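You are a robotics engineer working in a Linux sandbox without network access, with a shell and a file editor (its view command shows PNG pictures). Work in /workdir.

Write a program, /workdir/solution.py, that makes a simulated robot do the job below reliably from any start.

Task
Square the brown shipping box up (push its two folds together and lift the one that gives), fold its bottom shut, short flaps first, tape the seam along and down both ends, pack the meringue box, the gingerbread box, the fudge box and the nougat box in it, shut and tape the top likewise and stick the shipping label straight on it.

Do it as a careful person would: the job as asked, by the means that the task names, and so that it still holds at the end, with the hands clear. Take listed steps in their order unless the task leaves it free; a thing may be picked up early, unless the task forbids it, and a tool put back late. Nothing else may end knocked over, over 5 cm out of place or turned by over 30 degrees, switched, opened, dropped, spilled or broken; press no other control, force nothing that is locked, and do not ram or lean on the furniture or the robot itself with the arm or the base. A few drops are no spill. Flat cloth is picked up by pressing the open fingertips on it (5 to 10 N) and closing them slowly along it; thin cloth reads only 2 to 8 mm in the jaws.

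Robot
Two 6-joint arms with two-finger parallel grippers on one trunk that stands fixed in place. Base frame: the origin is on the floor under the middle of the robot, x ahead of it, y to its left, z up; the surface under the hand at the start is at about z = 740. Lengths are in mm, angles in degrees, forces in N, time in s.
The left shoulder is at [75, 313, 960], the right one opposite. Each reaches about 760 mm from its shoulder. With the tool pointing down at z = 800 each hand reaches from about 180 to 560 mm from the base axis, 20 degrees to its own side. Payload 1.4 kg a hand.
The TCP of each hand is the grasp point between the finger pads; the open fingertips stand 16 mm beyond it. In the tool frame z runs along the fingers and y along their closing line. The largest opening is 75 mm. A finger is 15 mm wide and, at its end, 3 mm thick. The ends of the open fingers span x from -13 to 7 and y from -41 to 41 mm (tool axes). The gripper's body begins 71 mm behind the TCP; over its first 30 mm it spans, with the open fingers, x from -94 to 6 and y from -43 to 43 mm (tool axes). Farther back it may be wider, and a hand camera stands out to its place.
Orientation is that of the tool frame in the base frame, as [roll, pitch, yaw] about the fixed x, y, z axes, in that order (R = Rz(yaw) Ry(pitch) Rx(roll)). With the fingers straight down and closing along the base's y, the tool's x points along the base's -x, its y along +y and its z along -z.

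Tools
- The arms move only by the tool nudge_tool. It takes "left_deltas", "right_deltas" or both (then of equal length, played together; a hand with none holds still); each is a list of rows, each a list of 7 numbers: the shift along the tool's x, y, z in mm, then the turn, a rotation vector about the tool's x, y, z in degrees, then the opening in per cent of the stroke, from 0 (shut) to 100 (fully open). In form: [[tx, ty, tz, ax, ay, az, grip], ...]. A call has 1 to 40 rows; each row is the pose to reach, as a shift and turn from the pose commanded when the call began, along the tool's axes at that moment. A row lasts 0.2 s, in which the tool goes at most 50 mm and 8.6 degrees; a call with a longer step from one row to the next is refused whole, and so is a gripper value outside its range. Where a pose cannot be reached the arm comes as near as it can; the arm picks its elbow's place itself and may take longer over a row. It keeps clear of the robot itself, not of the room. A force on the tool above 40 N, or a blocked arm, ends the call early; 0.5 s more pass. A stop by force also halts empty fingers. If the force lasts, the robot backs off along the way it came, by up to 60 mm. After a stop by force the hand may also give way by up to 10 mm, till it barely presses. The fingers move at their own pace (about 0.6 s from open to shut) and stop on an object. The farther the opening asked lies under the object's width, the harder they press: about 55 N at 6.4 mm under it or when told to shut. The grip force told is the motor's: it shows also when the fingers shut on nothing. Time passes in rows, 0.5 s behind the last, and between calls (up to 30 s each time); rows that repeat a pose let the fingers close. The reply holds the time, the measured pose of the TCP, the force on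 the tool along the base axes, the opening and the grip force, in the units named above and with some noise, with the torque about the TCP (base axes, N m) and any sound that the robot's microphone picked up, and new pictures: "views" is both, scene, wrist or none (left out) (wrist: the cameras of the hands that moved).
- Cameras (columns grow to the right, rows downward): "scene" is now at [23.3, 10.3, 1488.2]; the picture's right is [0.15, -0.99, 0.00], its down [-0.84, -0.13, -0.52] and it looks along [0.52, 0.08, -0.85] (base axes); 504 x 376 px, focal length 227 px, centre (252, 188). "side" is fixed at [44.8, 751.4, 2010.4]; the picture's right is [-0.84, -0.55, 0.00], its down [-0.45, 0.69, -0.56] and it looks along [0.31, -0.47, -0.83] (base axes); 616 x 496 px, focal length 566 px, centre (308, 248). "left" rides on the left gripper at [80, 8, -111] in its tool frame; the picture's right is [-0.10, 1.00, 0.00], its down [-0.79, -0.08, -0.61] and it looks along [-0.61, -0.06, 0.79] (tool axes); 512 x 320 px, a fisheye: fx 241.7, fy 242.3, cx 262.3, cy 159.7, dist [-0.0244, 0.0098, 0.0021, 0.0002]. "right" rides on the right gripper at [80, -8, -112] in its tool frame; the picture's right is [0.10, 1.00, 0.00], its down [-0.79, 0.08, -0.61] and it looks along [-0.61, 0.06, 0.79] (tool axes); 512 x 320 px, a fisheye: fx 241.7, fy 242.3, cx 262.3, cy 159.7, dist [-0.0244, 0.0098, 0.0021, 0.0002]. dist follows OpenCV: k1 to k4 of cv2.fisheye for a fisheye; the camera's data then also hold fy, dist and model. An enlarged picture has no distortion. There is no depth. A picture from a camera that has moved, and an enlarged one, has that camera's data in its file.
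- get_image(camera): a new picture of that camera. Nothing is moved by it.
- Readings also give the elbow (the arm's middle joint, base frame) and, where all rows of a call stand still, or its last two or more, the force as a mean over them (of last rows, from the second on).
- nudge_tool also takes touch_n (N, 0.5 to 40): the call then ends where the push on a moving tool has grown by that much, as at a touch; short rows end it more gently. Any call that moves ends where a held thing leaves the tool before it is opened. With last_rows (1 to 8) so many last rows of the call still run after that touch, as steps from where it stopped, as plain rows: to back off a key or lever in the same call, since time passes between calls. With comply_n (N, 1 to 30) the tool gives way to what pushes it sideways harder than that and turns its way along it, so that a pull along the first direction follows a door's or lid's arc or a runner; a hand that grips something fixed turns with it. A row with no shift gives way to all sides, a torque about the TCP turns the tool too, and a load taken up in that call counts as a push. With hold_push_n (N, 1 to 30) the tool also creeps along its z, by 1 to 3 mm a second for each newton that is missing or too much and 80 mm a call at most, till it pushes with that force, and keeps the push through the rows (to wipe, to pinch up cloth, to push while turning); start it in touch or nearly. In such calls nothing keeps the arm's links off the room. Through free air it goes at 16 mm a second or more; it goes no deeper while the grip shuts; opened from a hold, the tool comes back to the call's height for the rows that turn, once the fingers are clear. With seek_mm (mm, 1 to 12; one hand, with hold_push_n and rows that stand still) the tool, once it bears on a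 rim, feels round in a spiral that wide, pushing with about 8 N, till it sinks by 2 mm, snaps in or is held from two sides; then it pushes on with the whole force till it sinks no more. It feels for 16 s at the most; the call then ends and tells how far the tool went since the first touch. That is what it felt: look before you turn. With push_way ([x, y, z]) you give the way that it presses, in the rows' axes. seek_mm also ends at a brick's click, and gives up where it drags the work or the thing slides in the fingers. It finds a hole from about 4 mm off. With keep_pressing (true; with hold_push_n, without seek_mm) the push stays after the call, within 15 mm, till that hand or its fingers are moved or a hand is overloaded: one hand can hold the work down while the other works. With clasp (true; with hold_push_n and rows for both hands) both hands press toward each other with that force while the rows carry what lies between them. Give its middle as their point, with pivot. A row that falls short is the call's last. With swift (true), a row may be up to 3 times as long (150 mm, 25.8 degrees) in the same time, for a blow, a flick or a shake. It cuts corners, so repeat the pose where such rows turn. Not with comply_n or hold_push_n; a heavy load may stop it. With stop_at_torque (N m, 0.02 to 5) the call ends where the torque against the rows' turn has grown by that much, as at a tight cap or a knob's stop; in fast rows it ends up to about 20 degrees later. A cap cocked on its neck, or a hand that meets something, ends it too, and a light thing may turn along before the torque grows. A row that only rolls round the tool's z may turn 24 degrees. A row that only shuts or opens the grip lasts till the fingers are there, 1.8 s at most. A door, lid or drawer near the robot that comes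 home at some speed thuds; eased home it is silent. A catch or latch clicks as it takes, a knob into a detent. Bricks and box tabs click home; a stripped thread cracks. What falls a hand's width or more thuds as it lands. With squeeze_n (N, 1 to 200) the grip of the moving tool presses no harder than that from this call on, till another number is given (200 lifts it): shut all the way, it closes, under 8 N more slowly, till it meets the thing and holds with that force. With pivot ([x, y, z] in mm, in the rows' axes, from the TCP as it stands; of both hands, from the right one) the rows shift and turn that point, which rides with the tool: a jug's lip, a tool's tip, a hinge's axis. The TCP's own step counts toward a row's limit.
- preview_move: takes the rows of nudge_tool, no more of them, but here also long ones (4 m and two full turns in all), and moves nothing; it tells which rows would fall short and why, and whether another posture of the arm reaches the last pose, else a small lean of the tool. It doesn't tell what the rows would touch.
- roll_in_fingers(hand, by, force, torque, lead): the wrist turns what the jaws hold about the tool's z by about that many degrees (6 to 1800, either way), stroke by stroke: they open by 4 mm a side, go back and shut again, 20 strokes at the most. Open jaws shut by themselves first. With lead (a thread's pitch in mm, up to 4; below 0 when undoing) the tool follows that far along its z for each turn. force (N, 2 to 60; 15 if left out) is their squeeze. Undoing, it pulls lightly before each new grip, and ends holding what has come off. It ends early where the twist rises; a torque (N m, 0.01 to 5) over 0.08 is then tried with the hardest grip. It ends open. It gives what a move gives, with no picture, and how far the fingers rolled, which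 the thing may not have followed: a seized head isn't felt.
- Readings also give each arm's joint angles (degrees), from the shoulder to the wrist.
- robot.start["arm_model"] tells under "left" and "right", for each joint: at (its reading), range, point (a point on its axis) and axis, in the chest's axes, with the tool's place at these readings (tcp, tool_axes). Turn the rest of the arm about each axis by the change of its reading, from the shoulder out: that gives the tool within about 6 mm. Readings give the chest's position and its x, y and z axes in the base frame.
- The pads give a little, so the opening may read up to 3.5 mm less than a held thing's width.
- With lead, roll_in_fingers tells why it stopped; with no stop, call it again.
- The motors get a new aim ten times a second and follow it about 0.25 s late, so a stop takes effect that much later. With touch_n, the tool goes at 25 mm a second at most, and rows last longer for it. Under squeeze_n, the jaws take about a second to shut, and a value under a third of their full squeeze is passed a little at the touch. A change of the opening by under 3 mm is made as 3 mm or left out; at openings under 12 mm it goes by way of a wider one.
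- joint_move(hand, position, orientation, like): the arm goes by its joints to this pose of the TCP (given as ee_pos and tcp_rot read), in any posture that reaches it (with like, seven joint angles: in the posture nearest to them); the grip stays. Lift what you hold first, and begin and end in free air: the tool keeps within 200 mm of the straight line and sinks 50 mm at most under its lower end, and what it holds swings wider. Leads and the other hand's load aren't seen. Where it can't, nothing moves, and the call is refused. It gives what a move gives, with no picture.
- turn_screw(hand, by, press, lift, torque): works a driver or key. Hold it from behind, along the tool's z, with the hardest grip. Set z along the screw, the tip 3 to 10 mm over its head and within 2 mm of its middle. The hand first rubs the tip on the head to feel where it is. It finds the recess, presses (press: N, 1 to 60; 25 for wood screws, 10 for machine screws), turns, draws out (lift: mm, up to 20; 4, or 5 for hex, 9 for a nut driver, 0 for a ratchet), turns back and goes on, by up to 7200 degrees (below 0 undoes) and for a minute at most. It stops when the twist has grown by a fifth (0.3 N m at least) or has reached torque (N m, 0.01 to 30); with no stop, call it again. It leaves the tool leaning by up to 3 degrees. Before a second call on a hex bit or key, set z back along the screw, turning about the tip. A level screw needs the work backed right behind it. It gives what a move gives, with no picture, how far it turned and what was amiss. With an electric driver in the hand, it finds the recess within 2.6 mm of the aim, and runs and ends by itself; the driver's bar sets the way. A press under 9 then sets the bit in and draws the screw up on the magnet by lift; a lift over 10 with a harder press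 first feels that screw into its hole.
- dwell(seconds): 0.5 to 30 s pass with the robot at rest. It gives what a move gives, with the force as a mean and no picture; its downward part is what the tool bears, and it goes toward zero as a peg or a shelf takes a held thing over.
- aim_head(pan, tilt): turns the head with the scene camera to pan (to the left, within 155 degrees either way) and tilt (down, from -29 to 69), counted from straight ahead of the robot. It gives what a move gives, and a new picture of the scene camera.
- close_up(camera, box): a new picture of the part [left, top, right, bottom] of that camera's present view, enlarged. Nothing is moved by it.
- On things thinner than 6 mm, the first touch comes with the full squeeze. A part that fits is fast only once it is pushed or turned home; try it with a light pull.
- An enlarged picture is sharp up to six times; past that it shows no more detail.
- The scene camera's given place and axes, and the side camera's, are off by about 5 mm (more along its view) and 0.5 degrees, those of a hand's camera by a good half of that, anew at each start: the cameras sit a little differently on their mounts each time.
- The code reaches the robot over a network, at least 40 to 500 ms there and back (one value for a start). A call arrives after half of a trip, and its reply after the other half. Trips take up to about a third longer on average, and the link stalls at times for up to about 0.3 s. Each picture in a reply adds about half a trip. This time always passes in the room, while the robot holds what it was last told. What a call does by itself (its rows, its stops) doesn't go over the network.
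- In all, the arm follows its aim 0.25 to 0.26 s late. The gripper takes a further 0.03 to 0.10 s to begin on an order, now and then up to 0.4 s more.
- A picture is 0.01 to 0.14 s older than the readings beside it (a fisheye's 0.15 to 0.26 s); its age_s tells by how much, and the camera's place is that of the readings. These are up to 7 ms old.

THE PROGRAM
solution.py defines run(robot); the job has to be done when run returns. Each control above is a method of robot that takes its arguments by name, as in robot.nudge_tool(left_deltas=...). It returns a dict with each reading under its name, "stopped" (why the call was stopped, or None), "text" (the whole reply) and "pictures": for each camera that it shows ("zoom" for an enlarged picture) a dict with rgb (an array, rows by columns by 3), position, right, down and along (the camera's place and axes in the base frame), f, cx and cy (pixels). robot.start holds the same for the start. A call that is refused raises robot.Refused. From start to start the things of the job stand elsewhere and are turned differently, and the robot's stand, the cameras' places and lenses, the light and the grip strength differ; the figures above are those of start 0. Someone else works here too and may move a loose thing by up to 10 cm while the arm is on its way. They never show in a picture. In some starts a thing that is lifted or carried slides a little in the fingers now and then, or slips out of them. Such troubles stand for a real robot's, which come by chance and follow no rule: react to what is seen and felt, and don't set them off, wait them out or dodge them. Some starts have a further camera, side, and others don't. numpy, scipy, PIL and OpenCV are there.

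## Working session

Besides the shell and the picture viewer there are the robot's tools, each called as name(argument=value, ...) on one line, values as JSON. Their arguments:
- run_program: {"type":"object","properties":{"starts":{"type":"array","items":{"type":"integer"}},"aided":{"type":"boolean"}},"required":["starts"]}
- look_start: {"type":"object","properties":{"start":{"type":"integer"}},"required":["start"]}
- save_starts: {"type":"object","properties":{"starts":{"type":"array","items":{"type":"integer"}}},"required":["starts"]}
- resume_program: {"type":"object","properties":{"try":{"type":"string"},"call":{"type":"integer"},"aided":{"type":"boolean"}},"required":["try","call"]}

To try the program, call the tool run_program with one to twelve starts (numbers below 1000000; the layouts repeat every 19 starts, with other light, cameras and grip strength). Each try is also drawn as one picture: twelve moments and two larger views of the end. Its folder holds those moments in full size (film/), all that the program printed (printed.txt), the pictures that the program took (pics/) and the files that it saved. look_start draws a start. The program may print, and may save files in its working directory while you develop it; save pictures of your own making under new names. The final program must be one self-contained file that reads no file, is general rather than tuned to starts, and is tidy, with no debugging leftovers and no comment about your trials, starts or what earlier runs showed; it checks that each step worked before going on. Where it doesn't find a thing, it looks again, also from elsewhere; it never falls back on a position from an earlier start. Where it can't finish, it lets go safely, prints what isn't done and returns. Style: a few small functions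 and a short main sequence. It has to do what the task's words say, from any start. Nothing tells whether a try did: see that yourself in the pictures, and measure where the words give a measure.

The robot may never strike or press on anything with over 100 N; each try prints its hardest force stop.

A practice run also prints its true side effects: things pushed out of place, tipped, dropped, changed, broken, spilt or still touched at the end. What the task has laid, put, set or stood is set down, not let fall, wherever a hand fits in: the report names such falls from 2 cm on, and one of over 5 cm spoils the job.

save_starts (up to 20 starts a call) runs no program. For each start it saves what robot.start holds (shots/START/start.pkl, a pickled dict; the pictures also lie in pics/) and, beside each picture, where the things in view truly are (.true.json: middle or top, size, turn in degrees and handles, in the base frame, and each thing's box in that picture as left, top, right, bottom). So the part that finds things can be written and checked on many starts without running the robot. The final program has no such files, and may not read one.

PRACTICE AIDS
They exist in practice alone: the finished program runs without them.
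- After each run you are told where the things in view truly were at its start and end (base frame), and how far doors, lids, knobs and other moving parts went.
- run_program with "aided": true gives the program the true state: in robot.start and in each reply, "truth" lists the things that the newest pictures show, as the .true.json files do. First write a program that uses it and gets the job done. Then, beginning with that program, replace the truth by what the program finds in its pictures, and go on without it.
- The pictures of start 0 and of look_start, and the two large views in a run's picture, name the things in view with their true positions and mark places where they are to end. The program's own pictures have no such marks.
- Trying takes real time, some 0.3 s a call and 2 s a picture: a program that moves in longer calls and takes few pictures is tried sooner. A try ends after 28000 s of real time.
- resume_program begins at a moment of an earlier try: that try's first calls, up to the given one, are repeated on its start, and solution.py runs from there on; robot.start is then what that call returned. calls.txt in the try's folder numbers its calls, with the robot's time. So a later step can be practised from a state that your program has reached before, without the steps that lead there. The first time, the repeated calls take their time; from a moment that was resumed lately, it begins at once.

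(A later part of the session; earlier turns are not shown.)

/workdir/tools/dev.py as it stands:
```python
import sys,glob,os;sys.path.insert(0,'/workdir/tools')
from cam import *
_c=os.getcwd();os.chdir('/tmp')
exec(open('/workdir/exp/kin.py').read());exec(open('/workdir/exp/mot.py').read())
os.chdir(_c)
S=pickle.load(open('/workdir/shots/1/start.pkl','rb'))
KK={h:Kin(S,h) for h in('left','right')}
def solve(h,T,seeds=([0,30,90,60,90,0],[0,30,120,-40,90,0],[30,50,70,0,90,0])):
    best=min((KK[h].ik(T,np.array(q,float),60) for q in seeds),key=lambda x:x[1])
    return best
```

```bash
cd /workdir && cat src/a_geom.py src/b_vision.py src/c_robot.py
```

```text
"""Square up, tape, pack, close and label a shipping box with two soft arms."""
from collections import namedtuple

import cv2
import numpy as np
from scipy.optimize import least_squares
from scipy.spatial.transform import Rotation

TABLE = 740.0
HANDS = ("left", "right")
X, Y, Z = np.eye(3)
CORNERS = np.array([(x, y, z) for x in (-1, 1) for y in (-1, 1) for z in (-1, 1)])


# ---------------------------------------------------------------- geometry

def unit(v):
    return np.asarray(v, float) / np.linalg.norm(v, axis=-1, keepdims=True)


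def frame(origin=(0, 0, 0), axes=np.eye(3)):
    T = np.eye(4)
    T[:3, :3], T[:3, 3] = axes, origin
    return T


def shift(x=0.0, y=0.0, z=0.0):
    return frame((x, y, z))


def turn(axis, degrees, about=(0, 0, 0)):
    R = cv2.Rodrigues(np.radians(np.asarray(axis, float) * degrees))[0]
    return frame(about - R @ about, R)


def aim(origin, z, x):
    """The frame with this z axis and its x axis as near to x as can be."""
    z = unit(z)
    x = unit(x - z * (z @ x))
    return frame(origin, np.c_[x, np.cross(z, x), z])


def at(T, points):
    return np.asarray(points, float) @ T[:3, :3].T + T[:3, 3]


def inv(T):
    return np.linalg.inv(T)


def rotvec(R):
    return Rotation.from_matrix(R[:3, :3]).as_rotvec(degrees=True)


def apart(A, B):
    """Distance and angle between two frames."""
    return np.linalg.norm(A[:3, 3] - B[:3, 3]), np.linalg.norm(rotvec(inv(A) @ B))


def between(A, B, t):
    T = A @ turn(rotvec(inv(A) @ B), t)
    T[:3, 3] = A[:3, 3] + (B[:3, 3] - A[:3, 3]) * t
    return T


def heading(v):
    return np.degrees(np.arctan2(v[1], v[0]))


def level(degrees):
    return turn(Z, degrees)[:3, 0]


def wrap(degrees, period=360):
    return (degrees + period / 2) % period - period / 2


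def sin(degrees):
    return np.sin(np.radians(degrees))


def cos(degrees):
    return np.cos(np.radians(degrees))


def block(T, low, high):
    """A cuboid as (frame at its middle, half sizes), from its corners in the frame T."""
    low, high = np.array(low, float), np.array(high, float)
    return T @ frame((low + high) / 2), np.abs(high - low) / 2


def placed(T, blocks):
    return [(T @ B, half) for B, half in blocks]


# ---------------------------------------------------------------- pictures

def project(picture, points):
    d = (points - picture["position"]) @ np.array([picture[k] for k in ("right", "down", "along")]).T
    return picture["f"] * d[..., :2] / d[..., 2:] + (picture["cx"], picture["cy"])


def moved(T, picture):
    """The picture with its camera's place and axes carried along by T."""
    axes = {k: T[:3, :3] @ picture[k] for k in ("right", "down", "along")}
    return {**picture, **axes, "position": at(T, picture["position"])}


def tints(picture, grid):
    """The logarithms of red/green, blue/green and brightness at a grid of points; NaN outside the picture."""
    light = np.log(picture["rgb"] + np.float32(8))
    tint = np.dstack([light[..., 0] - light[..., 1], light[..., 2] - light[..., 1], light.mean(2)])
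    return cv2.remap(tint, project(picture, grid).astype(np.float32), None, cv2.INTER_LINEAR, borderValue=[np.nan] * 3)


def scale(picture, point):
    """Pixels to the millimetre at a point."""
    return picture["f"] / ((point - picture["position"]) @ picture["along"])


def hidden(picture, points, blocks):
    """Which points lie behind one of the blocks."""
    covered = np.zeros(len(points), bool)
    for T, half in blocks:
        start = at(inv(T), points)
        way = unit(at(inv(T), picture["position"]) - start) + 1e-9
        ends = np.array([(-half - start) / way, (half - start) / way])
        covered |= ends.max(0).min(1) > np.maximum(ends.min(0).max(1), 0) + 0.3
    return covered


def block_edges(blocks, shortest=10):
    lines = []
    for T, half in blocks:
        for i in np.flatnonzero(2 * half > shortest):
            for signs in ((1, 1), (1, -1), (-1, 1), (-1, -1)):
                lines.append(at(T, [np.insert(signs, i, end) * half for end in (-1, 1)]))
    return lines


def outline(corners):
    return list(zip(corners, np.roll(corners, 1, 0)))


def dotted(lines, spacing=9):
    """Points along lines, and the lines' directions there."""
    points, ways = [], []
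    for a, b in lines:
        n = max(1, int(np.linalg.norm(b - a) / spacing))
        points += [a + (b - a) * (i + 0.5) / n for i in range(n)]
        ways += [unit(b - a)] * n
    return np.array(points), np.array(ways)


class Edges:
    """How strongly a picture shows an edge, for each pixel and each of 12 directions."""

    def __init__(self, picture):
        self.picture, self.widened = picture, {}
        light = np.log(cv2.GaussianBlur(picture["rgb"].astype(np.float32), (0, 0), 0.8) + 12)
        warmth = 2.5 * cv2.GaussianBlur(light[..., 0] - light[..., 2], (0, 0), 0.8)
        down, right = np.gradient(np.dstack([light.mean(2), warmth]), axis=(0, 1))
        self.maps = []
        for angle in np.arange(12) * 15:
            across, along = down * cos(angle) - right * sin(angle), down * sin(angle) + right * cos(angle)
            step = np.maximum(np.abs(across) - np.abs(along), 0).max(2) ** 2
            self.maps.append((step / (step + 0.04 ** 2)).astype(np.float32))

    def read(self, points, ways, slack):
        """Edge strength at points with these directions, if each may be off by slack pixels."""
        if slack not in self.widened:
            square = np.ones((2 * slack + 1,) * 2)
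            self.widened[slack] = np.pad([cv2.GaussianBlur(cv2.dilate(m, square), (0, 0), 0.5 + slack / 2)
                                          for m in self.maps], ((0, 0), (1, 1), (1, 1)))
        maps, pixels = self.widened[slack], project(self.picture, points)
        d = project(self.picture, points + ways) - pixels
        direction = np.rint(np.arctan2(d[..., 1], d[..., 0]) * 12 / np.pi).astype(int) % 12
        u, v = (np.clip(pixels[..., i] + 1.5, 0, maps.shape[2 - i] - 1).astype(int) for i in (0, 1))
        return maps[direction, v, u]


def shown(edges, lines, blocks, slack=2):
    """How well these lines show (0 to 1), as far as the blocks don't hide them."""
    points, ways = dotted(lines, 4)
    seen = ~hidden(edges.picture, points, blocks)
    return edges.read(points, ways, int(slack * scale(edges.picture, points[0])))[seen].sum() / (seen.sum() + 5)


def locate(edges, lines, guess, spread, blocks=(), others=()):
    """The pose near guess at which a model's lines lie best on a picture's edges, and how well (0 to 1).

    spread bounds the shifts along and turns about the model's axes; blocks are the model's own solids
    and others those of the room that may hide it.
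    """
    points, ways = dotted(lines)
    seen = ~hidden(edges.picture, at(guess, points), placed(guess, blocks) + list(others))
    if seen.sum() < 10:
        return guess, 0.0
    points, ways = points[seen], ways[seen]
    lever = np.r_[1, 1, 1, np.full(3, np.radians(np.linalg.norm(points, axis=1).mean()))]
    random, best, reach = np.random.default_rng(0), np.zeros((1, 6)), np.array(spread, float)
    first = int(np.clip(8 * np.prod(1 + reach * lever / 5), 1500, 16000))
    for step, count in ((5, first), (3, min(first, 3000)), (1.5, 1500), (0.7, 800), (0.3, 600)):
        tries = best[random.integers(len(best), size=count)] + random.uniform(-1, 1, (count, 6)) * reach
        R = guess[:3, :3] @ Rotation.from_rotvec(tries[:, 3:], degrees=True).as_matrix()
        some = slice(None, None, 1 + len(points) * count // 2000000)
        fit = edges.read(points[some] @ R.transpose(0, 2, 1) + at(guess, tries[:, None, :3]),
                         ways[some] @ R.transpose(0, 2, 1), int(step * scale(edges.picture, guess[:3, 3]))).mean(1)
        best, reach = tries[np.argsort(-fit)[:count // 100]], np.minimum(reach, 1.5 * step / lever)
    found = best.mean(0)
    return guess @ frame(found[:3]) @ turn(found[3:], 1), fit.max()


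# ---------------------------------------------------------------- the arms

JOINTS = [0, 1, 3, 4, 5, 6]                           # the readings that belong to real joints
STIFFNESS = np.radians([80, 80, 80, 12, 12, 12]) * 1000  # N mm per degree
FRICTION = np.array([0.3, 0.9, 0.9, 0.9, 0.9, 0.7])   # degrees by which a joint trails its command
HOME = np.array([0.0, 0, 90, 0, 90, 0])               # upper arm upright, hand straight ahead
PARKED = np.array([-42.0, 0, 95, 75, 90, 0])
SHOWN = np.array([[26, 54, 48, 79, 90, 35], [-17, 40, 66, 75, 38, -102], [-27, 36, 70, 67, 42, 16],
                  [-39, 6, 125, 54, 45, 1], [1, 1, 103, 76, 90, 44], [8, -23, 131, 43, 36, -66],
                  [6, -43, 159, 13, 36, -87], [44, -10, 153, -38, 56, -68], [24, 21, 115, -27, 39, -56],
                  [20, 30, 90, 35, 50, -30]], float)   # postures in which the head sees both fingertips
TIP = 16.0                                            # a hand's frame lies this far beyond the TCP
FREE = np.zeros(3)
OTHER, WAYS = {"left": "right", "right": "left"}, {"left": 1, "right": -1}
ROOM = [block(np.eye(4), (100, -900, 0), (1000, 900, TABLE + 75)),   # what lies on the table, and the easel behind
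        block(shift(630, 0, TABLE) @ turn(Y, 30), (0, -450, 0), (300, 450, 300))]
TRUNK = [block(np.eye(4), (-100, -425, 0), (152, 425, 853)), block(np.eye(4), (-40, -35, 0), (30, 35, 1600)),
         *(block(shift(y=y), (0, -32, 0), (106, 32, 1000)) for y in (-300, 300))]
BULK = np.array([(-44, 0, -176, 41), (90, 0, -139, 26), *((x, way * y, z, r) for way in (1, -1) for x, y, z, r in (
    (-77, 40, -77, 36), (-7, 45, -68, 32), (-6, 32, -19, 29)))])   # the balls of a hand that the robot keeps off its trunk


class Miss(Exception):
    """A step didn't work."""


def check(condition, trouble):
    if not condition:
        raise Miss(trouble)


def hand(tip, toward=0, pitch=90, roll=0, lean=0):
    """A hand frame whose fingers point along this heading and so far down, leaning to the right.

    Unrolled, the camera is below the hand; a roll of 90 takes it to the left.
    """
    return frame(tip) @ turn(Z, toward) @ turn(X, lean) @ turn(Y, 90 + pitch) @ turn(Z, roll)


def hand_blocks(T, opening=75):
    """The room that a hand takes up."""
    side = opening / 2
    return [block(T, low, high) for low, high in (
        ((-30, -side - 8, -35), (6, side + 8, 0)), ((-65, -side - 18, -60), (6, side + 18, -35)),
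        ((-100, -side - 42, -125), (8, side + 42, -60)), ((-80, -36, -250), (0, 36, -125)),
        ((0, -25, -160), (112, 25, -105)))]


def hand_balls(opening):
    """Balls (x, y, z, radius) that cover a hand."""
    finger = np.array([(0, 1, -4, 5), (-6, 3, -20, 9), (0, 5, -38, 7), (-31, 5, -39, 8), (-45, 8, -55, 10),
                       (-4, 12, -72, 11), (-85, 10, -82, 14)]) + (0, opening / 2, 0, 0)
    side = np.vstack([finger, (-80, 30, -105, 18), (-45, 30, -105, 18), (-10, 30, -105, 18)])
    return np.vstack([side, side * (1, -1, 1, 1), (-45, 0, -140, 40), (25, 0, -150, 10), (50, 0, -145, 10),
                      (88, 0, -130, 26)])


def carried(T, balls):
    return np.c_[at(T, balls[:, :3]), balls[:, 3]]


def clearance(balls, blocks):
    """The least gap between balls and blocks; below 0 where they overlap."""
    gaps = [np.inf]
    for T, half in blocks:
        d = np.abs((balls[:, :3] - T[:3, 3]) @ T[:3, :3]) - half
        gaps.append((np.linalg.norm(np.maximum(d, 0), axis=1) + np.minimum(d.max(1), 0) - balls[:, 3]).min())
    return min(gaps)


def spacing(balls, others):
    """The least gap between two sets of balls."""
    return (np.linalg.norm(balls[:, None, :3] - others[:, :3], axis=2) - balls[:, 3:] - others[:, 3]).min()


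def easiest(options, trouble):
    """The earliest of the options that gives about as little trouble as any."""
    best = (np.inf, None)
    for i, option in enumerate(options):
        if best[0] > 8 * i / len(options):
            best = min(best, (trouble(option) + 8 * i / len(options), i))
    log("easiest", best[1], [o for o in options[best[1]] if np.ndim(o) == 0] if isinstance(options[0], tuple) else options[best[1]] if np.ndim(options[0]) == 0 else "", round(best[0], 1))
    return options[best[1]]


class Arm:
    """One arm: its geometry, how far it truly is from its readings, and what it was last told."""

    def __init__(self, start, side):
        model, chest = start["arm_model"][side], np.array(start["chest position"])
        self.zero, self.limits = np.array(model["at"])[JOINTS], (np.array(model["range"])[JOINTS] + (1, -1)).T
        self.pivots, self.axes = np.array(model["point"])[JOINTS] + chest, unit(np.array(model["axis"])[JOINTS])
        self.tool = aim(model["tcp"] + chest, *np.array(model["tool_axes"])[[2, 0]])
        self.home = self.chain(HOME)
        self.error = np.zeros(9)                      # joint offsets and a shift of the shoulder
        self.read = self.goal = self.told = np.array(start[side + "_joint angles"])[JOINTS]
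        self.lead, self.bias = np.zeros(6), np.zeros(6)
        self.push, self.trim, self.grip = np.zeros(3), np.zeros(3), 100.0
        self.camera = moved(inv(self.chain(self.read)[0]), start["pictures"][side])
        self.borne, self.middle, self.margin, self.adrift = 0, FREE, 13, False
        self.hold()

    def hold(self, name=None, grasp=np.eye(4), balls=(), weight=0, middle=FREE, point=FREE):
        """Note what the hand holds, and in which grasp.

        In the thing's frame, balls cover it, its weight acts at middle, and it pushes at point.
        """
        self.thing, self.grasp, self.held = name, grasp, carried(inv(grasp), np.reshape(balls, (-1, 4)))
        self.weight, self.point = weight, at(inv(grasp), point)
        if weight:
            self.middle = at(inv(grasp), middle)

    def chain(self, q):
        """The TCP's frame, the joints' places and their axes, as the robot reckons them."""
        T, pivots, axes = np.eye(4), [], []
        for pivot, axis, angle in zip(self.pivots, self.axes, q - self.zero):
            pivots.append(at(T, pivot))
            axes.append(T[:3, :3] @ axis)
            T = T @ turn(axis, angle, pivot)
        return T @ self.tool, np.array(pivots), np.array(axes)

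    def pose(self, q):
        """Where the hand truly is at these readings."""
        return frame(self.error[6:]) @ self.chain(q + self.error[:6])[0] @ shift(z=TIP)

    def jacobian(self, q, point):
        """How far a point of the hand moves for a degree of each joint."""
        T, pivots, axes = self.chain(q + self.error[:6])
        return np.radians(np.cross(axes, at(T, TIP * Z + point) - pivots)).T

    def solve(self, T):
        """The readings that put the hand at T, and by how much T lies beyond the arm's length."""
        home, (base, shoulder, elbow, pitch, yaw, roll), axes = self.home
        motion, hand_way = frame(-self.error[6:]) @ T @ inv(home @ shift(z=TIP)), axes[0, 2]
        wrist = at(motion, (yaw[0], roll[1], roll[2])) - base
        down, left, spin = Rotation.from_matrix((turn(Z, -heading(wrist)) @ motion)[:3, :3]).as_euler("YZX", True)
< truncated lines 350-482 >
....told = part[-1]
            reply = self.note(self.robot.nudge_tool(**deltas, **options))
            if reply["stopped"] or "short" in reply["text"]:
                log("STOP", reply["stopped"], [line for line in reply["text"].splitlines() if "short" in line], [(self.arms[h].goal, self.arms[h].told - self.arms[h].read, reply[h + "_force"]) for h in rows])
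                for side in rows:
                    self.arms[side].margin += 4 * (self.arms[side].leeway(self.arms[side].read) < 30)
                    self.anchor(side)
                raise Miss(reply["stopped"] or "an arm can't get there")

    def move(self, paths, speed=150, push=None):
        """Take the hands through their lists of poses, straight from one to the next, at speed mm/s.

        push gives for a hand the force that its tip is to exert by the end of the first leg.
        """
        self.take_up()
        paths = {side: [self.goal(side), *np.reshape(path, (-1, 4, 4))] for side, path in paths.items()}
        commands = {side: [] for side in paths}
        for leg in zip(*(zip(path, path[1:]) for path in paths.values())):
            size = max(max(far, 5 * angle) for far, angle in (apart(*ends) for ends in leg))
            count = max(int(size / (0.2 * speed)) + 1, 4 if push else 1)
            for side, ends in zip(paths, leg):
                arm = self.arms[side]
                pushes = np.linspace(arm.push, (push or {}).get(side, arm.push), count + 1)
                for i in range(1, count + 1):
                    q, miss = arm.solve(between(*ends, i / count))
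                    if miss > 2 or (q < arm.limits[0]).any() or (q > arm.limits[1]).any():
                        unreach(side, round(miss), q)
                    q = np.clip(q, *arm.limits)
                    arm.push = pushes[i]
                    commands[side].append(arm.command(q))
            push = None
        self.play(commands)

    def reach(self, poses, forces=None, most=6, within=3, speed=40):
        """Move to poses, pushing up to most newtons harder till the tips are within so many mm of them.

        forces gives for a hand the force with which it bears on the work: that way the work stops it.
        """
        forces = {side: np.array((forces or {}).get(side, FREE), float) for side in poses}
        for _ in range(4):
            self.move(poses, speed, {side: forces[side] + self.arms[side].trim for side in poses})
            if max([self.arms[side].catch_up(forces[side], most) for side in poses]) < within:
                return True
        return False

    def touch(self, poses):
        """Lower the hands step by step till they stall on what lies at about these poses; returns how far above those."""
        heights, before = {}, dict.fromkeys(poses, np.inf)
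        for z in range(-4, -35, -6):
            going = {side: T for side, T in poses.items() if side not in heights}
            self.move({side: [shift(z=z) @ T] * 2 for side, T in going.items()}, 30)
            for side, T in going.items():
                height = self.pose(side)[2, 3] - T[2, 3]
                if height > z + 7 and height > before[side] - 2:
                    heights[side] = height
                before[side] = height
            if len(heights) == len(poses):
                self.move({side: shift(z=heights[side]) @ T for side, T in poses.items()}, 30)
                log("touch", z, {side: round(float(h), 1) for side, h in heights.items()})
                return heights
        raise Miss("the fingers touch nothing")

    def bear(self, poses, forces):
        """Push on what lies at about these poses, and stay where that stops the hands; returns their shifts from the poses."""
        self.move(poses, 30, {side: forces[side] * Z / 2 for side in poses})
        self.move({side: [T] * 2 for side, T in poses.items()}, 30, forces)
        shifts = {side: frame(self.pose(side)[:3, 3] - T[:3, 3]) for side, T in poses.items()}
        log("bear", {side: S[:3, 3] for side, S in shifts.items()})
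        self.move({side: shifts[side] @ T for side, T in poses.items()}, 30)
        return shifts

    def press(self, side, force):
        """Stay, and push with this force."""
        self.arms[side].trim = FREE
        self.move({side: self.goal(side)}, push={side: force})

    def ease(self, paths, speed=60):
        """Move, and stop pushing."""
        for side in paths:
            self.arms[side].trim = FREE
        self.move(paths, speed, dict.fromkeys(paths, FREE))

    def trouble(self, side, poses, blocks, opening):
        """How ill these poses suit the arm, and how much too near to the blocks they take it."""
        arm = self.arms[side]
        gap = min(clearance(arm.balls(arm.solve(T)[0], opening), blocks) for T in poses)
        return arm.strain(poses) + max(12 - gap, 0)

    def swing(self, postures):
        """Take the arms to these joint angles, each joint at an even pace."""
        count = int(max(np.abs(q - self.arms[side].goal).max() for side, q in postures.items()) / 6) + 1
        steps = {side: np.linspace(self.arms[side].goal, q, count + 1)[1:] for side, q in postures.items()}
        self.play({side: [self.arms[side].command(q) for q in steps[side]] for side in steps})

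    def route(self, side, end):
        """Joint angles on the way to end that keep clear of the things, the other arm and the trunk."""
        arm, other = self.arms[side], self.arms[OTHER[side]]
        blocks, others = ROOM + self.around(), other.balls(other.goal)

        def gap(q):
            balls = arm.balls(q)
            return min(clearance(balls, blocks), spacing(balls, others) - 10, arm.leeway(q) + 5)

        def steps(vias):
            stops = [arm.goal, *vias, end]
            return np.vstack([np.linspace(a, b, int(np.abs(b - a).max() / 5) + 2)[1:] for a, b in zip(stops, stops[1:])])

        def cost(vias):
            path = steps(vias)
            gone = np.cumsum(np.abs(np.diff(path, axis=0, prepend=[arm.goal]))[:, :4].max(1))
            wanted = np.minimum(30, np.minimum(first + gone, last + gone[-1] - gone)) - 3
            return sum(max(want - gap(q), 0) for want, q in zip(wanted, path)), len(path)

        first, last, random = gap(arm.goal), gap(end), np.random.default_rng(0)
        line, best = np.linspace(arm.goal, end, 6)[[1, 4]], ((np.inf, 0), None)
        for i in range(150):
            vias = line - 9 * i * np.array([0, 1, 0, -0.5, 0, 0]) if i < 5 else best[1] + random.normal(0, 7, (2, 6))
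            vias = np.clip(vias, *arm.limits)
            best = min(best, (cost(vias), vias), key=lambda b: b[0][0] + b[0][1] / 4)
            if best[0][0] < 4:
                break
        if i > 5: log("route", side, i, best[0], first, last)
        return steps(best[1])

    def travel(self, targets):
        """Take each hand in turn through free air to a pose, or to joint angles."""
        self.take_up()
        for side, target in targets.items():
            arm = self.arms[side]
            if np.ndim(target) == 2 and arm.strain(target) > 13: unreach(side, "travel", *arm.solve(target))
            end = np.clip(arm.solve(target)[0] if np.ndim(target) == 2 else target, *arm.limits)
            arm.push = arm.trim = FREE
            self.play({side: [arm.command(q) for q in self.route(side, end)]})

    def busy(self, sides):
        return [side for side in sides if np.abs(self.arms[side].goal - PARKED).max() > 3]

    def park(self, *sides):
        for side in self.busy(sides or HANDS):
            self.travel({side: PARKED})
            if self.arms[side].adrift:
                self.anchor(side)

    def withdraw(self):
        """Stop pushing, let go of all that isn't carried, lift the hands clear and park them."""
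        busy = self.busy(HANDS)
        for side in reversed(busy):
            arm = self.arms[side]
            if self.opening(side) < 8 and arm.thing != LABEL:
                arm.hold()
            arm.goal = arm.read
            self.ease({side: self.pose(side)})
        for side in sorted(busy, key=lambda side: self.arms[side].weight):
            arm, T = self.arms[side], self.pose(side)
            if not arm.thing:
                self.grip({side: min(self.opening(side) + 16, 75)})
            T = T @ shift(z=-50 * (T[2, 2] > -0.65 and not arm.thing))
            self.ease({side: [T, shift(z=np.clip(TABLE + 330 - T[2, 3], 40, 150) if not arm.thing else 150) @ T]})
            self.park(side)

    def settle(self, *sides):
        """In free air, correct the commands till the hands stand where they should."""
        for _ in range(4):
            commands = {}
            for side in sides:
                arm = self.arms[side]
                miss = arm.goal - arm.read
                if apart(self.pose(side), self.goal(side))[0] > 1.5 or np.abs(miss).max() > 0.7:
                    off = np.abs(miss) > 0.15
                    lead = np.where(off, FRICTION * np.sign(miss), arm.lead)
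                    q = arm.told + off * (miss + 0.8 * (lead - arm.lead) * (lead * arm.lead <= 0))
                    arm.lead, arm.bias = lead, q - arm.goal - lead - arm.give(arm.goal)
                    commands[side] = [np.clip(q, *arm.limits)] * 2
            if not commands:
                return
            self.play(commands)

    def grip(self, openings, squeeze=200):
        """Open or shut the fingers to so many millimetres."""
        for side, opening in openings.items():
            self.arms[side].grip = float(np.clip(opening / 0.75, 0, 100))
        self.play({side: [self.arms[side].told] * 4 for side in openings}, squeeze_n=squeeze)

    def rest(self, seconds=0.6):
        self.note(self.robot.dwell(seconds=seconds))

    def look(self, point, radius, side=None):
        """A close-up of what lies within radius of a point, from the head or from the hand on one side."""
        point, error, view = np.array(point, float), self.camera_error, moved(self.camera_error, self.camera)
        if side:
            arm, tcp = self.arms[side], self.pose(side) @ shift(z=-TIP)
            error, view = tcp @ inv(arm.chain(arm.read)[0]), moved(tcp, arm.camera)
        size, pixel = np.array(view["rgb"].shape[1::-1]), project(view, point)
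        half = np.minimum(size / size[1] * radius * scale(view, point), size / 2).astype(int)
        if side:
            off = (pixel - size / 2) / view["f"]
            pixel = size / 2 + view["f"] * unit(off) * np.arctan(np.linalg.norm(off))
        middle = np.clip(pixel, half, size - half).astype(int)
        reply = self.robot.close_up(camera=side or "scene", box=np.r_[middle - half, middle + half].tolist())
        return moved(error, reply["pictures"]["zoom"])

    def blocks(self):
        """The parts of the robot that may hide something from the head."""
        return [block(np.eye(4), (0, -420, 0), (168, 420, 835))] + [b for arm in self.arms.values() for b in arm.blocks()]


# ---------------------------------------------------------------- calibration

def finger_corners(side, opening):
    """The corners of the last 36 mm of a finger in the hand's frame: four at its tip, then four behind."""
    section = np.array([[5, 0, 0], [-6, 0, 0], [5, 2.5, 0], [-6, 2, 0],
                        [5.5, 0, -36], [-37, 0, -36], [5.5, 9.5, -36], [-37, 9, -36]])
    return (section + (0, opening / 2, 0)) * (1, side, 1)


def finger_match(picture, corners, reach):
    """How well a dark finger with these corners fits, for every shift of up to reach pixels."""
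    pixels = project(picture, corners)
    low = np.floor(pixels.min(0)).astype(int) - 8
    size = np.ceil(pixels.max(0)).astype(int) + 8 - low
    shape, root = np.zeros(size[::-1] * 3, np.uint8), np.ones(size[::-1], np.uint8)
    cv2.fillConvexPoly(shape, cv2.convexHull((((pixels - low) * 3 + 1) * 16).astype(np.int32)), 255, shift=4)
    cv2.fillConvexPoly(root, cv2.convexHull((pixels[4:] - low).astype(np.int32)), 0)
    shape = cv2.GaussianBlur(cv2.resize(shape, tuple(size), interpolation=cv2.INTER_AREA) / 255, (0, 0), 1)
    weight = np.clip(cv2.distanceTransform(root, cv2.DIST_L2, 3) / 8 - 0.5, 0, 1)
    outline = (-np.dstack(np.gradient(shape)) * weight[..., None]).astype(np.float32)
    slope = np.dstack(np.gradient(cv2.GaussianBlur(np.log(picture["rgb"].max(2) + np.float32(10)), (0, 0), 0.8)))
    slope /= np.linalg.norm(slope, axis=2, keepdims=True) + 0.1
    window = cv2.warpAffine(slope, np.c_[np.eye(2), reach - low], tuple(size + 2 * reach))
    return cv2.matchTemplate(window, outline, cv2.TM_CCORR) / np.linalg.norm(outline, axis=2).sum()


def find_fingertips(picture, T, opening, reach, slack):
    """The pixels of both fingertips, sought within reach mm of the pose T; None if they don't show."""
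    reach, slack = (int(mm * scale(picture, T[:3, 3])) for mm in (reach, slack))
    fingers = [at(T, finger_corners(side, opening)) for side in (-1, 1)]
    fits = [finger_match(picture, corners, reach + slack) for corners in fingers]
    both = sum(cv2.dilate(fit, np.ones((2 * slack + 1,) * 2)) for fit in fits)[slack:-slack, slack:-slack]
    u, v = cv2.minMaxLoc(cv2.GaussianBlur(both, (0, 0), 2))[3]
    peaks = [cv2.minMaxLoc(fit[v:v + 2 * slack + 1, u:u + 2 * slack + 1]) for fit in fits]
    if min(peak[1] for peak in peaks) < 0.33:
        return None
    return np.array([project(picture, corners[:4].mean(0)) + peak[3] + (u, v) - reach - slack
                     for corners, peak in zip(fingers, peaks)])


def fit_arm(arm, views):
    """Find an arm's errors from (readings, opening, picture) views of its fingertips; True if they agree."""
    def misses(error):
        arm.error, found = error, []
        for q, opening, picture, pixels in seen:
            tips = at(arm.pose(q), [finger_corners(side, opening)[:4].mean(0) for side in (-1, 1)])
            miss = (project(picture, tips) - pixels) / scale(picture, tips[0])
            found += [miss.mean(0), (miss[0] - miss[1]) / 0.6]
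        return np.concatenate(found + [error / (1, 1.5, 1.5, 4, 3, 3, 20, 10, 8)])

    for reach, slack in ((38, 5), (12, 3), (4, 2)):
        seen = [(q, opening, picture, find_fingertips(picture, arm.pose(q), opening, reach, slack))
                for q, opening, picture in views]
        seen = [view for view in seen if view[3] is not None]
        fit = least_squares(misses, arm.error, loss="soft_l1")
        arm.error = fit.x
    log("cal", len(seen), fit.fun[:-9].std(), fit.x)
    return len(seen) >= 6 and np.median(np.abs(fit.fun)) < 1.5


def calibrate(rig, side):
    """Show a hand to the head in several postures, and learn how far it is from its readings."""
    views = []
    rig.grip({side: 75})
    for q in SHOWN:
        rig.swing({side: q})
        rig.rest()
        views.append((rig.arms[side].read, rig.opening(side), rig.look(rig.pose(side)[:3, 3], 80)))
    rig.swing({side: PARKED})
    check(fit_arm(rig.arms[side], views), f"the {side} fingertips can't be made out")
```

```bash
cd /workdir && sed -n 132,275p src/c_robot.py; cat exp/dev.py
```

```text
    def solve(self, T):
        """The readings that put the hand at T, and by how much T lies beyond the arm's length."""
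        home, (base, shoulder, elbow, pitch, yaw, roll), axes = self.home
        motion, hand_way = frame(-self.error[6:]) @ T @ inv(home @ shift(z=TIP)), axes[0, 2]
        wrist = at(motion, (yaw[0], roll[1], roll[2])) - base
        down, left, spin = Rotation.from_matrix((turn(Z, -heading(wrist)) @ motion)[:3, :3]).as_euler("YZX", True)
        upper, fore, span = (complex(v[0], v[2]) for v in (
            elbow - shoulder, pitch - elbow, (np.hypot(*wrist[:2]), 0, wrist[2]) + base - shoulder
            - (yaw - pitch)[0] * np.array([cos(down), 0, -sin(down)])))
        bend = np.arccos(np.clip((abs(span) ** 2 - abs(upper) ** 2 - abs(fore) ** 2) / abs(2 * upper * fore), -1, 1))
        first = np.angle((abs(upper) + abs(fore) * np.exp(-1j * bend)) * upper / span, True)
        second = np.degrees(bend) + np.angle(fore / upper, True)
        q = HOME + (hand_way * heading(wrist), first, second, down - first - second, -hand_way * left, hand_way * spin)
        return q - self.error[:6], max(abs(span) - abs(upper) - abs(fore) + 4, 0)

    def leeway(self, q):
        """How far the hand and what it holds stay from the trunk."""
        return clearance(carried(self.chain(q)[0] @ shift(z=TIP), np.vstack([BULK, self.held])), TRUNK)

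    def strain(self, path):
        """How ill a list of poses suits the arm: 0 if all are easy, over 14 if one can't be reached."""
        worst = 0
        for T in np.reshape(path, (-1, 4, 4)):
            q, beyond = self.solve(T)
            room = min(np.minimum(q - self.limits[0], self.limits[1] - q).min(), q[2] - 14)
            worst = max(worst, beyond + max(13 - room, 0) + max(self.margin - self.leeway(q), 0))
        return worst

    def give(self, q):
        """How far the soft joints must be told beyond q to bear the load and push as wanted."""
        torques = self.push @ self.jacobian(q, self.point) + self.borne * self.jacobian(q, self.middle)[2]
        return np.degrees(torques) / STIFFNESS

    def firmer(self, most):
        """The push, up to most, that takes up the better part of what the tip lags behind its goal."""
        J = self.jacobian(self.goal, self.point)
        softness = J * np.degrees(1 / STIFFNESS) @ J.T + np.eye(3)
        push = self.push + 0.8 * np.linalg.solve(softness, at(self.pose(self.goal) - self.pose(self.read), self.point))
        return push * min(1, most / (np.linalg.norm(push) + 1e-9))

    def catch_up(self, force, most):
        """Trim the push, up to most, by what the tip lags behind its goal across the force; returns that lag."""
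        J = self.jacobian(self.goal, self.point)
        across = np.eye(3) - np.outer(force, force) / (force @ force + 1e-9)
        lag = across @ at(self.pose(self.goal) - self.pose(self.read), self.point)
        self.trim = across @ (self.trim + 0.7 * np.linalg.solve(J * np.degrees(1 / STIFFNESS) @ J.T + np.eye(3), lag))
        self.trim *= min(1, most / (np.linalg.norm(self.trim) + 1e-9))
        return np.linalg.norm(lag)

    def command(self, q):
        """The command that brings the arm to q, ahead of it by the joints' friction."""
        self.lead, self.goal = np.clip(self.lead + 6 * (q - self.goal), -FRICTION, FRICTION), q
        return np.clip(q + self.lead + self.bias + self.give(q), *self.limits)

    def balls(self, q, opening=None):
        T, pivots, _ = self.chain(q + self.error[:6])
        links = np.vstack([np.linspace(pivots[1:3], pivots[2:4], 7).reshape(-1, 3), pivots[4:]])
        own = carried(T @ shift(z=TIP), np.vstack([hand_balls(0.75 * self.grip if opening is None else opening), self.held]))
        return carried(frame(self.error[6:]), np.vstack([np.c_[links, np.full(len(links), 44)], own]))

    def blocks(self):
        pivots = self.chain(self.read + self.error[:6])[1] + self.error[6:]
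        links = [block(aim(a, b - a, X + Y), (-42, -42, -35), (42, 42, np.linalg.norm(b - a) + 35))
                 for a, b in zip(pivots[1:5], pivots[2:])]
        return links + hand_blocks(self.pose(self.read), 0.75 * self.grip)


class Rig:
    """The robot, moved by true poses of its fingertips."""

    def __init__(self, robot):
        self.robot, self.last = robot, robot.start
        self.arms = {side: Arm(robot.start, side) for side in HANDS}
        self.camera, self.camera_error = robot.start["pictures"]["scene"], np.eye(4)
        self.places, self.shapes, self.rooms = {}, {}, {}   # by name, a thing's frame, its shape and the blocks round it
        self.sounds, self.berths, self.lifting = "", list(BERTHS), None

    def remember(self, name, T, shape, room=None):
        self.places[name], self.shapes[name], self.rooms[name] = T, shape, placed(T, room or shape.solids)
        return T

    def around(self, *but):
        """The blocks round the things on the table."""
        return [b for name, blocks in self.rooms.items() if name not in but for b in blocks]

    def note(self, reply):
        self.last = reply
        self.sounds += "".join(line for line in reply["text"].splitlines() if "heard" in line)
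        for side, arm in self.arms.items():
            arm.read = np.array(reply[side + "_joint angles"])[JOINTS]
        return reply

    def pose(self, side):
        return self.arms[side].pose(self.arms[side].read)

    def goal(self, side):
        return self.arms[side].pose(self.arms[side].goal)

    def opening(self, side):
        return self.last[side + "_opening"]

    def anchor(self, side):
        """Tell the arm to stay where it is, so that its command is known; close to the robot's body that has to wait."""
        arm = self.arms[side]
        arm.lead, arm.bias, arm.push, arm.borne, arm.adrift = np.zeros(6), np.zeros(6), FREE, 0, False
        arm.told = arm.goal = arm.read
        T = arm.chain(arm.told)[0]
        angles = Rotation.from_matrix(T[:3, :3]).as_euler("xyz", degrees=True)
        try:
            self.note(self.robot.joint_move(hand=side, position=T[:3, 3].tolist(), orientation=angles.tolist()))
        except self.robot.Refused:
            log("anchor refused")
            arm.adrift = True

    def take_up(self):
        """Tell the arms in two goes to bear what they now hold: a sudden change would pass for a blocked arm."""
        arms = {side: arm for side, arm in self.arms.items() if abs(arm.weight - arm.borne) > 0.1}
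        for share in (0.5, 1) if arms else ():
            for arm in arms.values():
                arm.borne += share * (arm.weight - arm.borne)
            self.play({side: [arm.command(arm.goal)] for side, arm in arms.items()})

    def play(self, commands, **options):
        """Send equally long lists of joint commands as rows, split where a step is too long."""
        rows = {side: [] for side in commands}
        for step in zip(*commands.values()):
            ends = {side: ((rows[side] or [self.arms[side].told])[-1], q) for side, q in zip(commands, step)}
            size = max(np.max(np.array(apart(*map(self.arms[side].pose, pair))) / (46, 7.8))
                       for side, pair in ends.items())
            for side, (a, b) in ends.items():
                rows[side] += list(np.linspace(a, b, int(size) + 2)[1:])
        for first in range(0, len(rows[side]), 40):
            deltas = {}
            for side in rows:
                arm, part = self.arms[side], rows[side][first:first + 40]
                base = inv(arm.chain(arm.told)[0])
                deltas[side + "_deltas"] = [[*D[:3, 3].tolist(), *rotvec(D).tolist(), arm.grip]
                                            for D in (base @ arm.chain(q)[0] for q in part)]
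                arm.told = part[-1]
            reply = self.note(self.robot.nudge_tool(**deltas, **options))
            if reply["stopped"] or "short" in reply["text"]:
                log("STOP", reply["stopped"], [line for line in reply["text"].splitlines() if "short" in line], [(self.arms[h].goal, self.arms[h].told - self.arms[h].read, reply[h + "_force"]) for h in rows])
                for side in rows:
                    self.arms[side].margin += 4 * (self.arms[side].leeway(self.arms[side].read) < 30)

# ---- dev helpers
import pickle,os,time as _time
np.set_printoptions(precision=1,suppress=True,linewidth=200)
LOG=open('log.txt','w');ALL=set();CUR=[''];NOPIC=[False]
def log(*a): print(*a,file=LOG,flush=True)
def things(r): return {t['name'].replace('brown shipping box','').strip():t for t in r.get('truth',[])}
class Counted:
    def __init__(s,robot,n=0): s._r,s.n,s.start,s.Refused=robot,n,robot.start,robot.Refused
    def __getattr__(s,k):
        f=getattr(s._r,k)
        def g(**a):
            s.n+=1;r=f(**a)
            for l in r['text'].splitlines():
                if 'heard' in l and 'rip' not in l: log('  #%d'%s.n,l)
            return r
        return g
def dev(g,tag,P=None,rad=240):
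    if NOPIC[0] or not('!' in tag or CUR[0] in ALL): return
    if BOX not in g.places: return
    if P is None: P=g.places[BOX][:3,3]*(1,1,0)+(0,0,850)
    if isinstance(P,str): r={};im=g.look(g.pose(P)[:3,3],45 if rad==240 else rad,P)['rgb'][:,:,::-1].copy()
    else:
        p=g.side or g.camera;P=np.array(P,float);size=np.array(p['rgb'].shape[1::-1])
        half=np.minimum(size/size[1]*rad*scale(p,P),size/2).astype(int);m=np.clip(project(p,P),half,size-half).astype(int)
        r=g.robot.close_up(camera='side' if g.side else 'scene',box=np.r_[m-half,m+half].tolist());im=r['pictures']['zoom']['rgb'][:,:,::-1].copy()
    os.makedirs('s',exist_ok=True)
    cv2.putText(im,'%d %s'%(g.robot.n,tag),(4,22),0,.7,(0,255,255),2);cv2.imwrite('s/%04d.png'%g.robot.n,im)
    t=things(r)
    if g.arms['right'].thing==GUN:
        log('   gun',(g.pose('right')@inv(g.arms['right'].grasp))[:3,3],at(g.pose('right'),g.arms['right'].point),'box',g.places[BOX][:3,3],[{a:b for a,b in v.items() if a in('centre','top','handles','yaw','tilt')} for k,v in t.items() if 'gun' in k])
    log('#%d'%g.robot.n,tag,'|',' '.join(f"{''.join(w[0] for w in k.split())}={v['now']:.0f}" for k,v in sorted(t.items()) if 'now' in v and abs(v['now'])>1.6),'| in',t.get('inside',{}).get('top'),t.get('inside',{}).get('yaw'),'| tips',g.pose('left')[:3,3],g.pose('right')[:3,3],'| F',np.round(g.last['left_force']).astype(int),np.round(g.last['right_force']).astype(int))
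def save(g,name):
    os.makedirs('ck',exist_ok=True)
    pickle.dump(({n:(dict((k,tuple(s)) for k,s in v.items()) if n=='shapes' else v) for n,v in vars(g).items() if n not in('robot','arms')},{h:vars(a) for h,a in g.arms.items()},g.robot.n),open(f'ck/{name}.pkl','wb'))
def load(robot,path):
    G,A,n=pickle.load(open(path,'rb'))
    g=Rig.__new__(Rig);vars(g).update(G);g.robot=Counted(robot,n);g.arms={};g.shapes={k:Shape(*s) for k,s in g.shapes.items()}
    for h in A: g.arms[h]=Arm.__new__(Arm);vars(g.arms[h]).update(A[h])
    return g
UN=[0]
def unreach(*a):
    UN[0]+=1
    if UN[0]<4 or UN[0]%20==0: log('UNREACH',UN[0],*a)
_attempt,_Rig,_steps=attempt,Rig.__init__,list(STEPS)
def attempt(g,step,*a):
    i=next((i for i,s in enumerate(_steps) if s[1:]==(step,*a) and i>getattr(g,'done',-1)),None);CUR[0]=step.__name__;UN[0]=0
    if i is not None: save(g,'%02d'%i)
    log('==',i,step.__name__,'call',g.robot.n,'t=%.0f'%g.last['time'],_time.strftime('%H:%M'))
    if i is not None and _time.time()>DEADLINE: log('DEADLINE');raise SystemExit
    r=_attempt(g,step,*a)
    if r: log('GAVE UP')
    if i is not None: g.done=i
    if i==len(_steps)-1 and not r: log('ALL DONE t=%.0f'%g.last['time'],_time.strftime('%H:%M'))
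    return r
NO=int(os.getcwd().split('start')[-1].split('_')[0]) if 'start' in os.getcwd() else -1
_calibrate=calibrate
def calibrate(g,side):
    f='/workdir/cache/%d_%s.npy'%(NO,side)
    if os.path.exists(f): g.arms[side].error=np.load(f);return
    _calibrate(g,side);np.save(f,g.arms[side].error)
for _i in (1,2): _steps[_i]=(_steps[_i][0],calibrate,_steps[_i][2])
_withdraw=Rig.withdraw
def withdraw(g): dev(g,'miss!');_withdraw(g)
Rig.withdraw=withdraw
_run=run
def run(robot):
    global STEPS
    if RESUME and robot.start['time']>1:
        R=RESUME[NO] if isinstance(RESUME,dict) else RESUME
        g=load(robot,'/workdir/runs/%s/ck/%02d.pkl'%R);STEPS=_steps[R[1]:LAST+1];Rig.__init__=lambda s,r:vars(s).update(vars(g))
    else:
        STEPS=_steps[:LAST+1];robot=Counted(robot)
        if NO in EXP: STEPS=_steps[:EXP[NO][0]]+[('exp',*EXP[NO][1:])]
        def init(s,r): _Rig(s,r);s.side=r.start['pictures'].get('side')
        Rig.__init__=init
    _run(robot)
RESUME,LAST,EXP=None,99,{}
def tries(n):
    global TRIES
    TRIES=n
```

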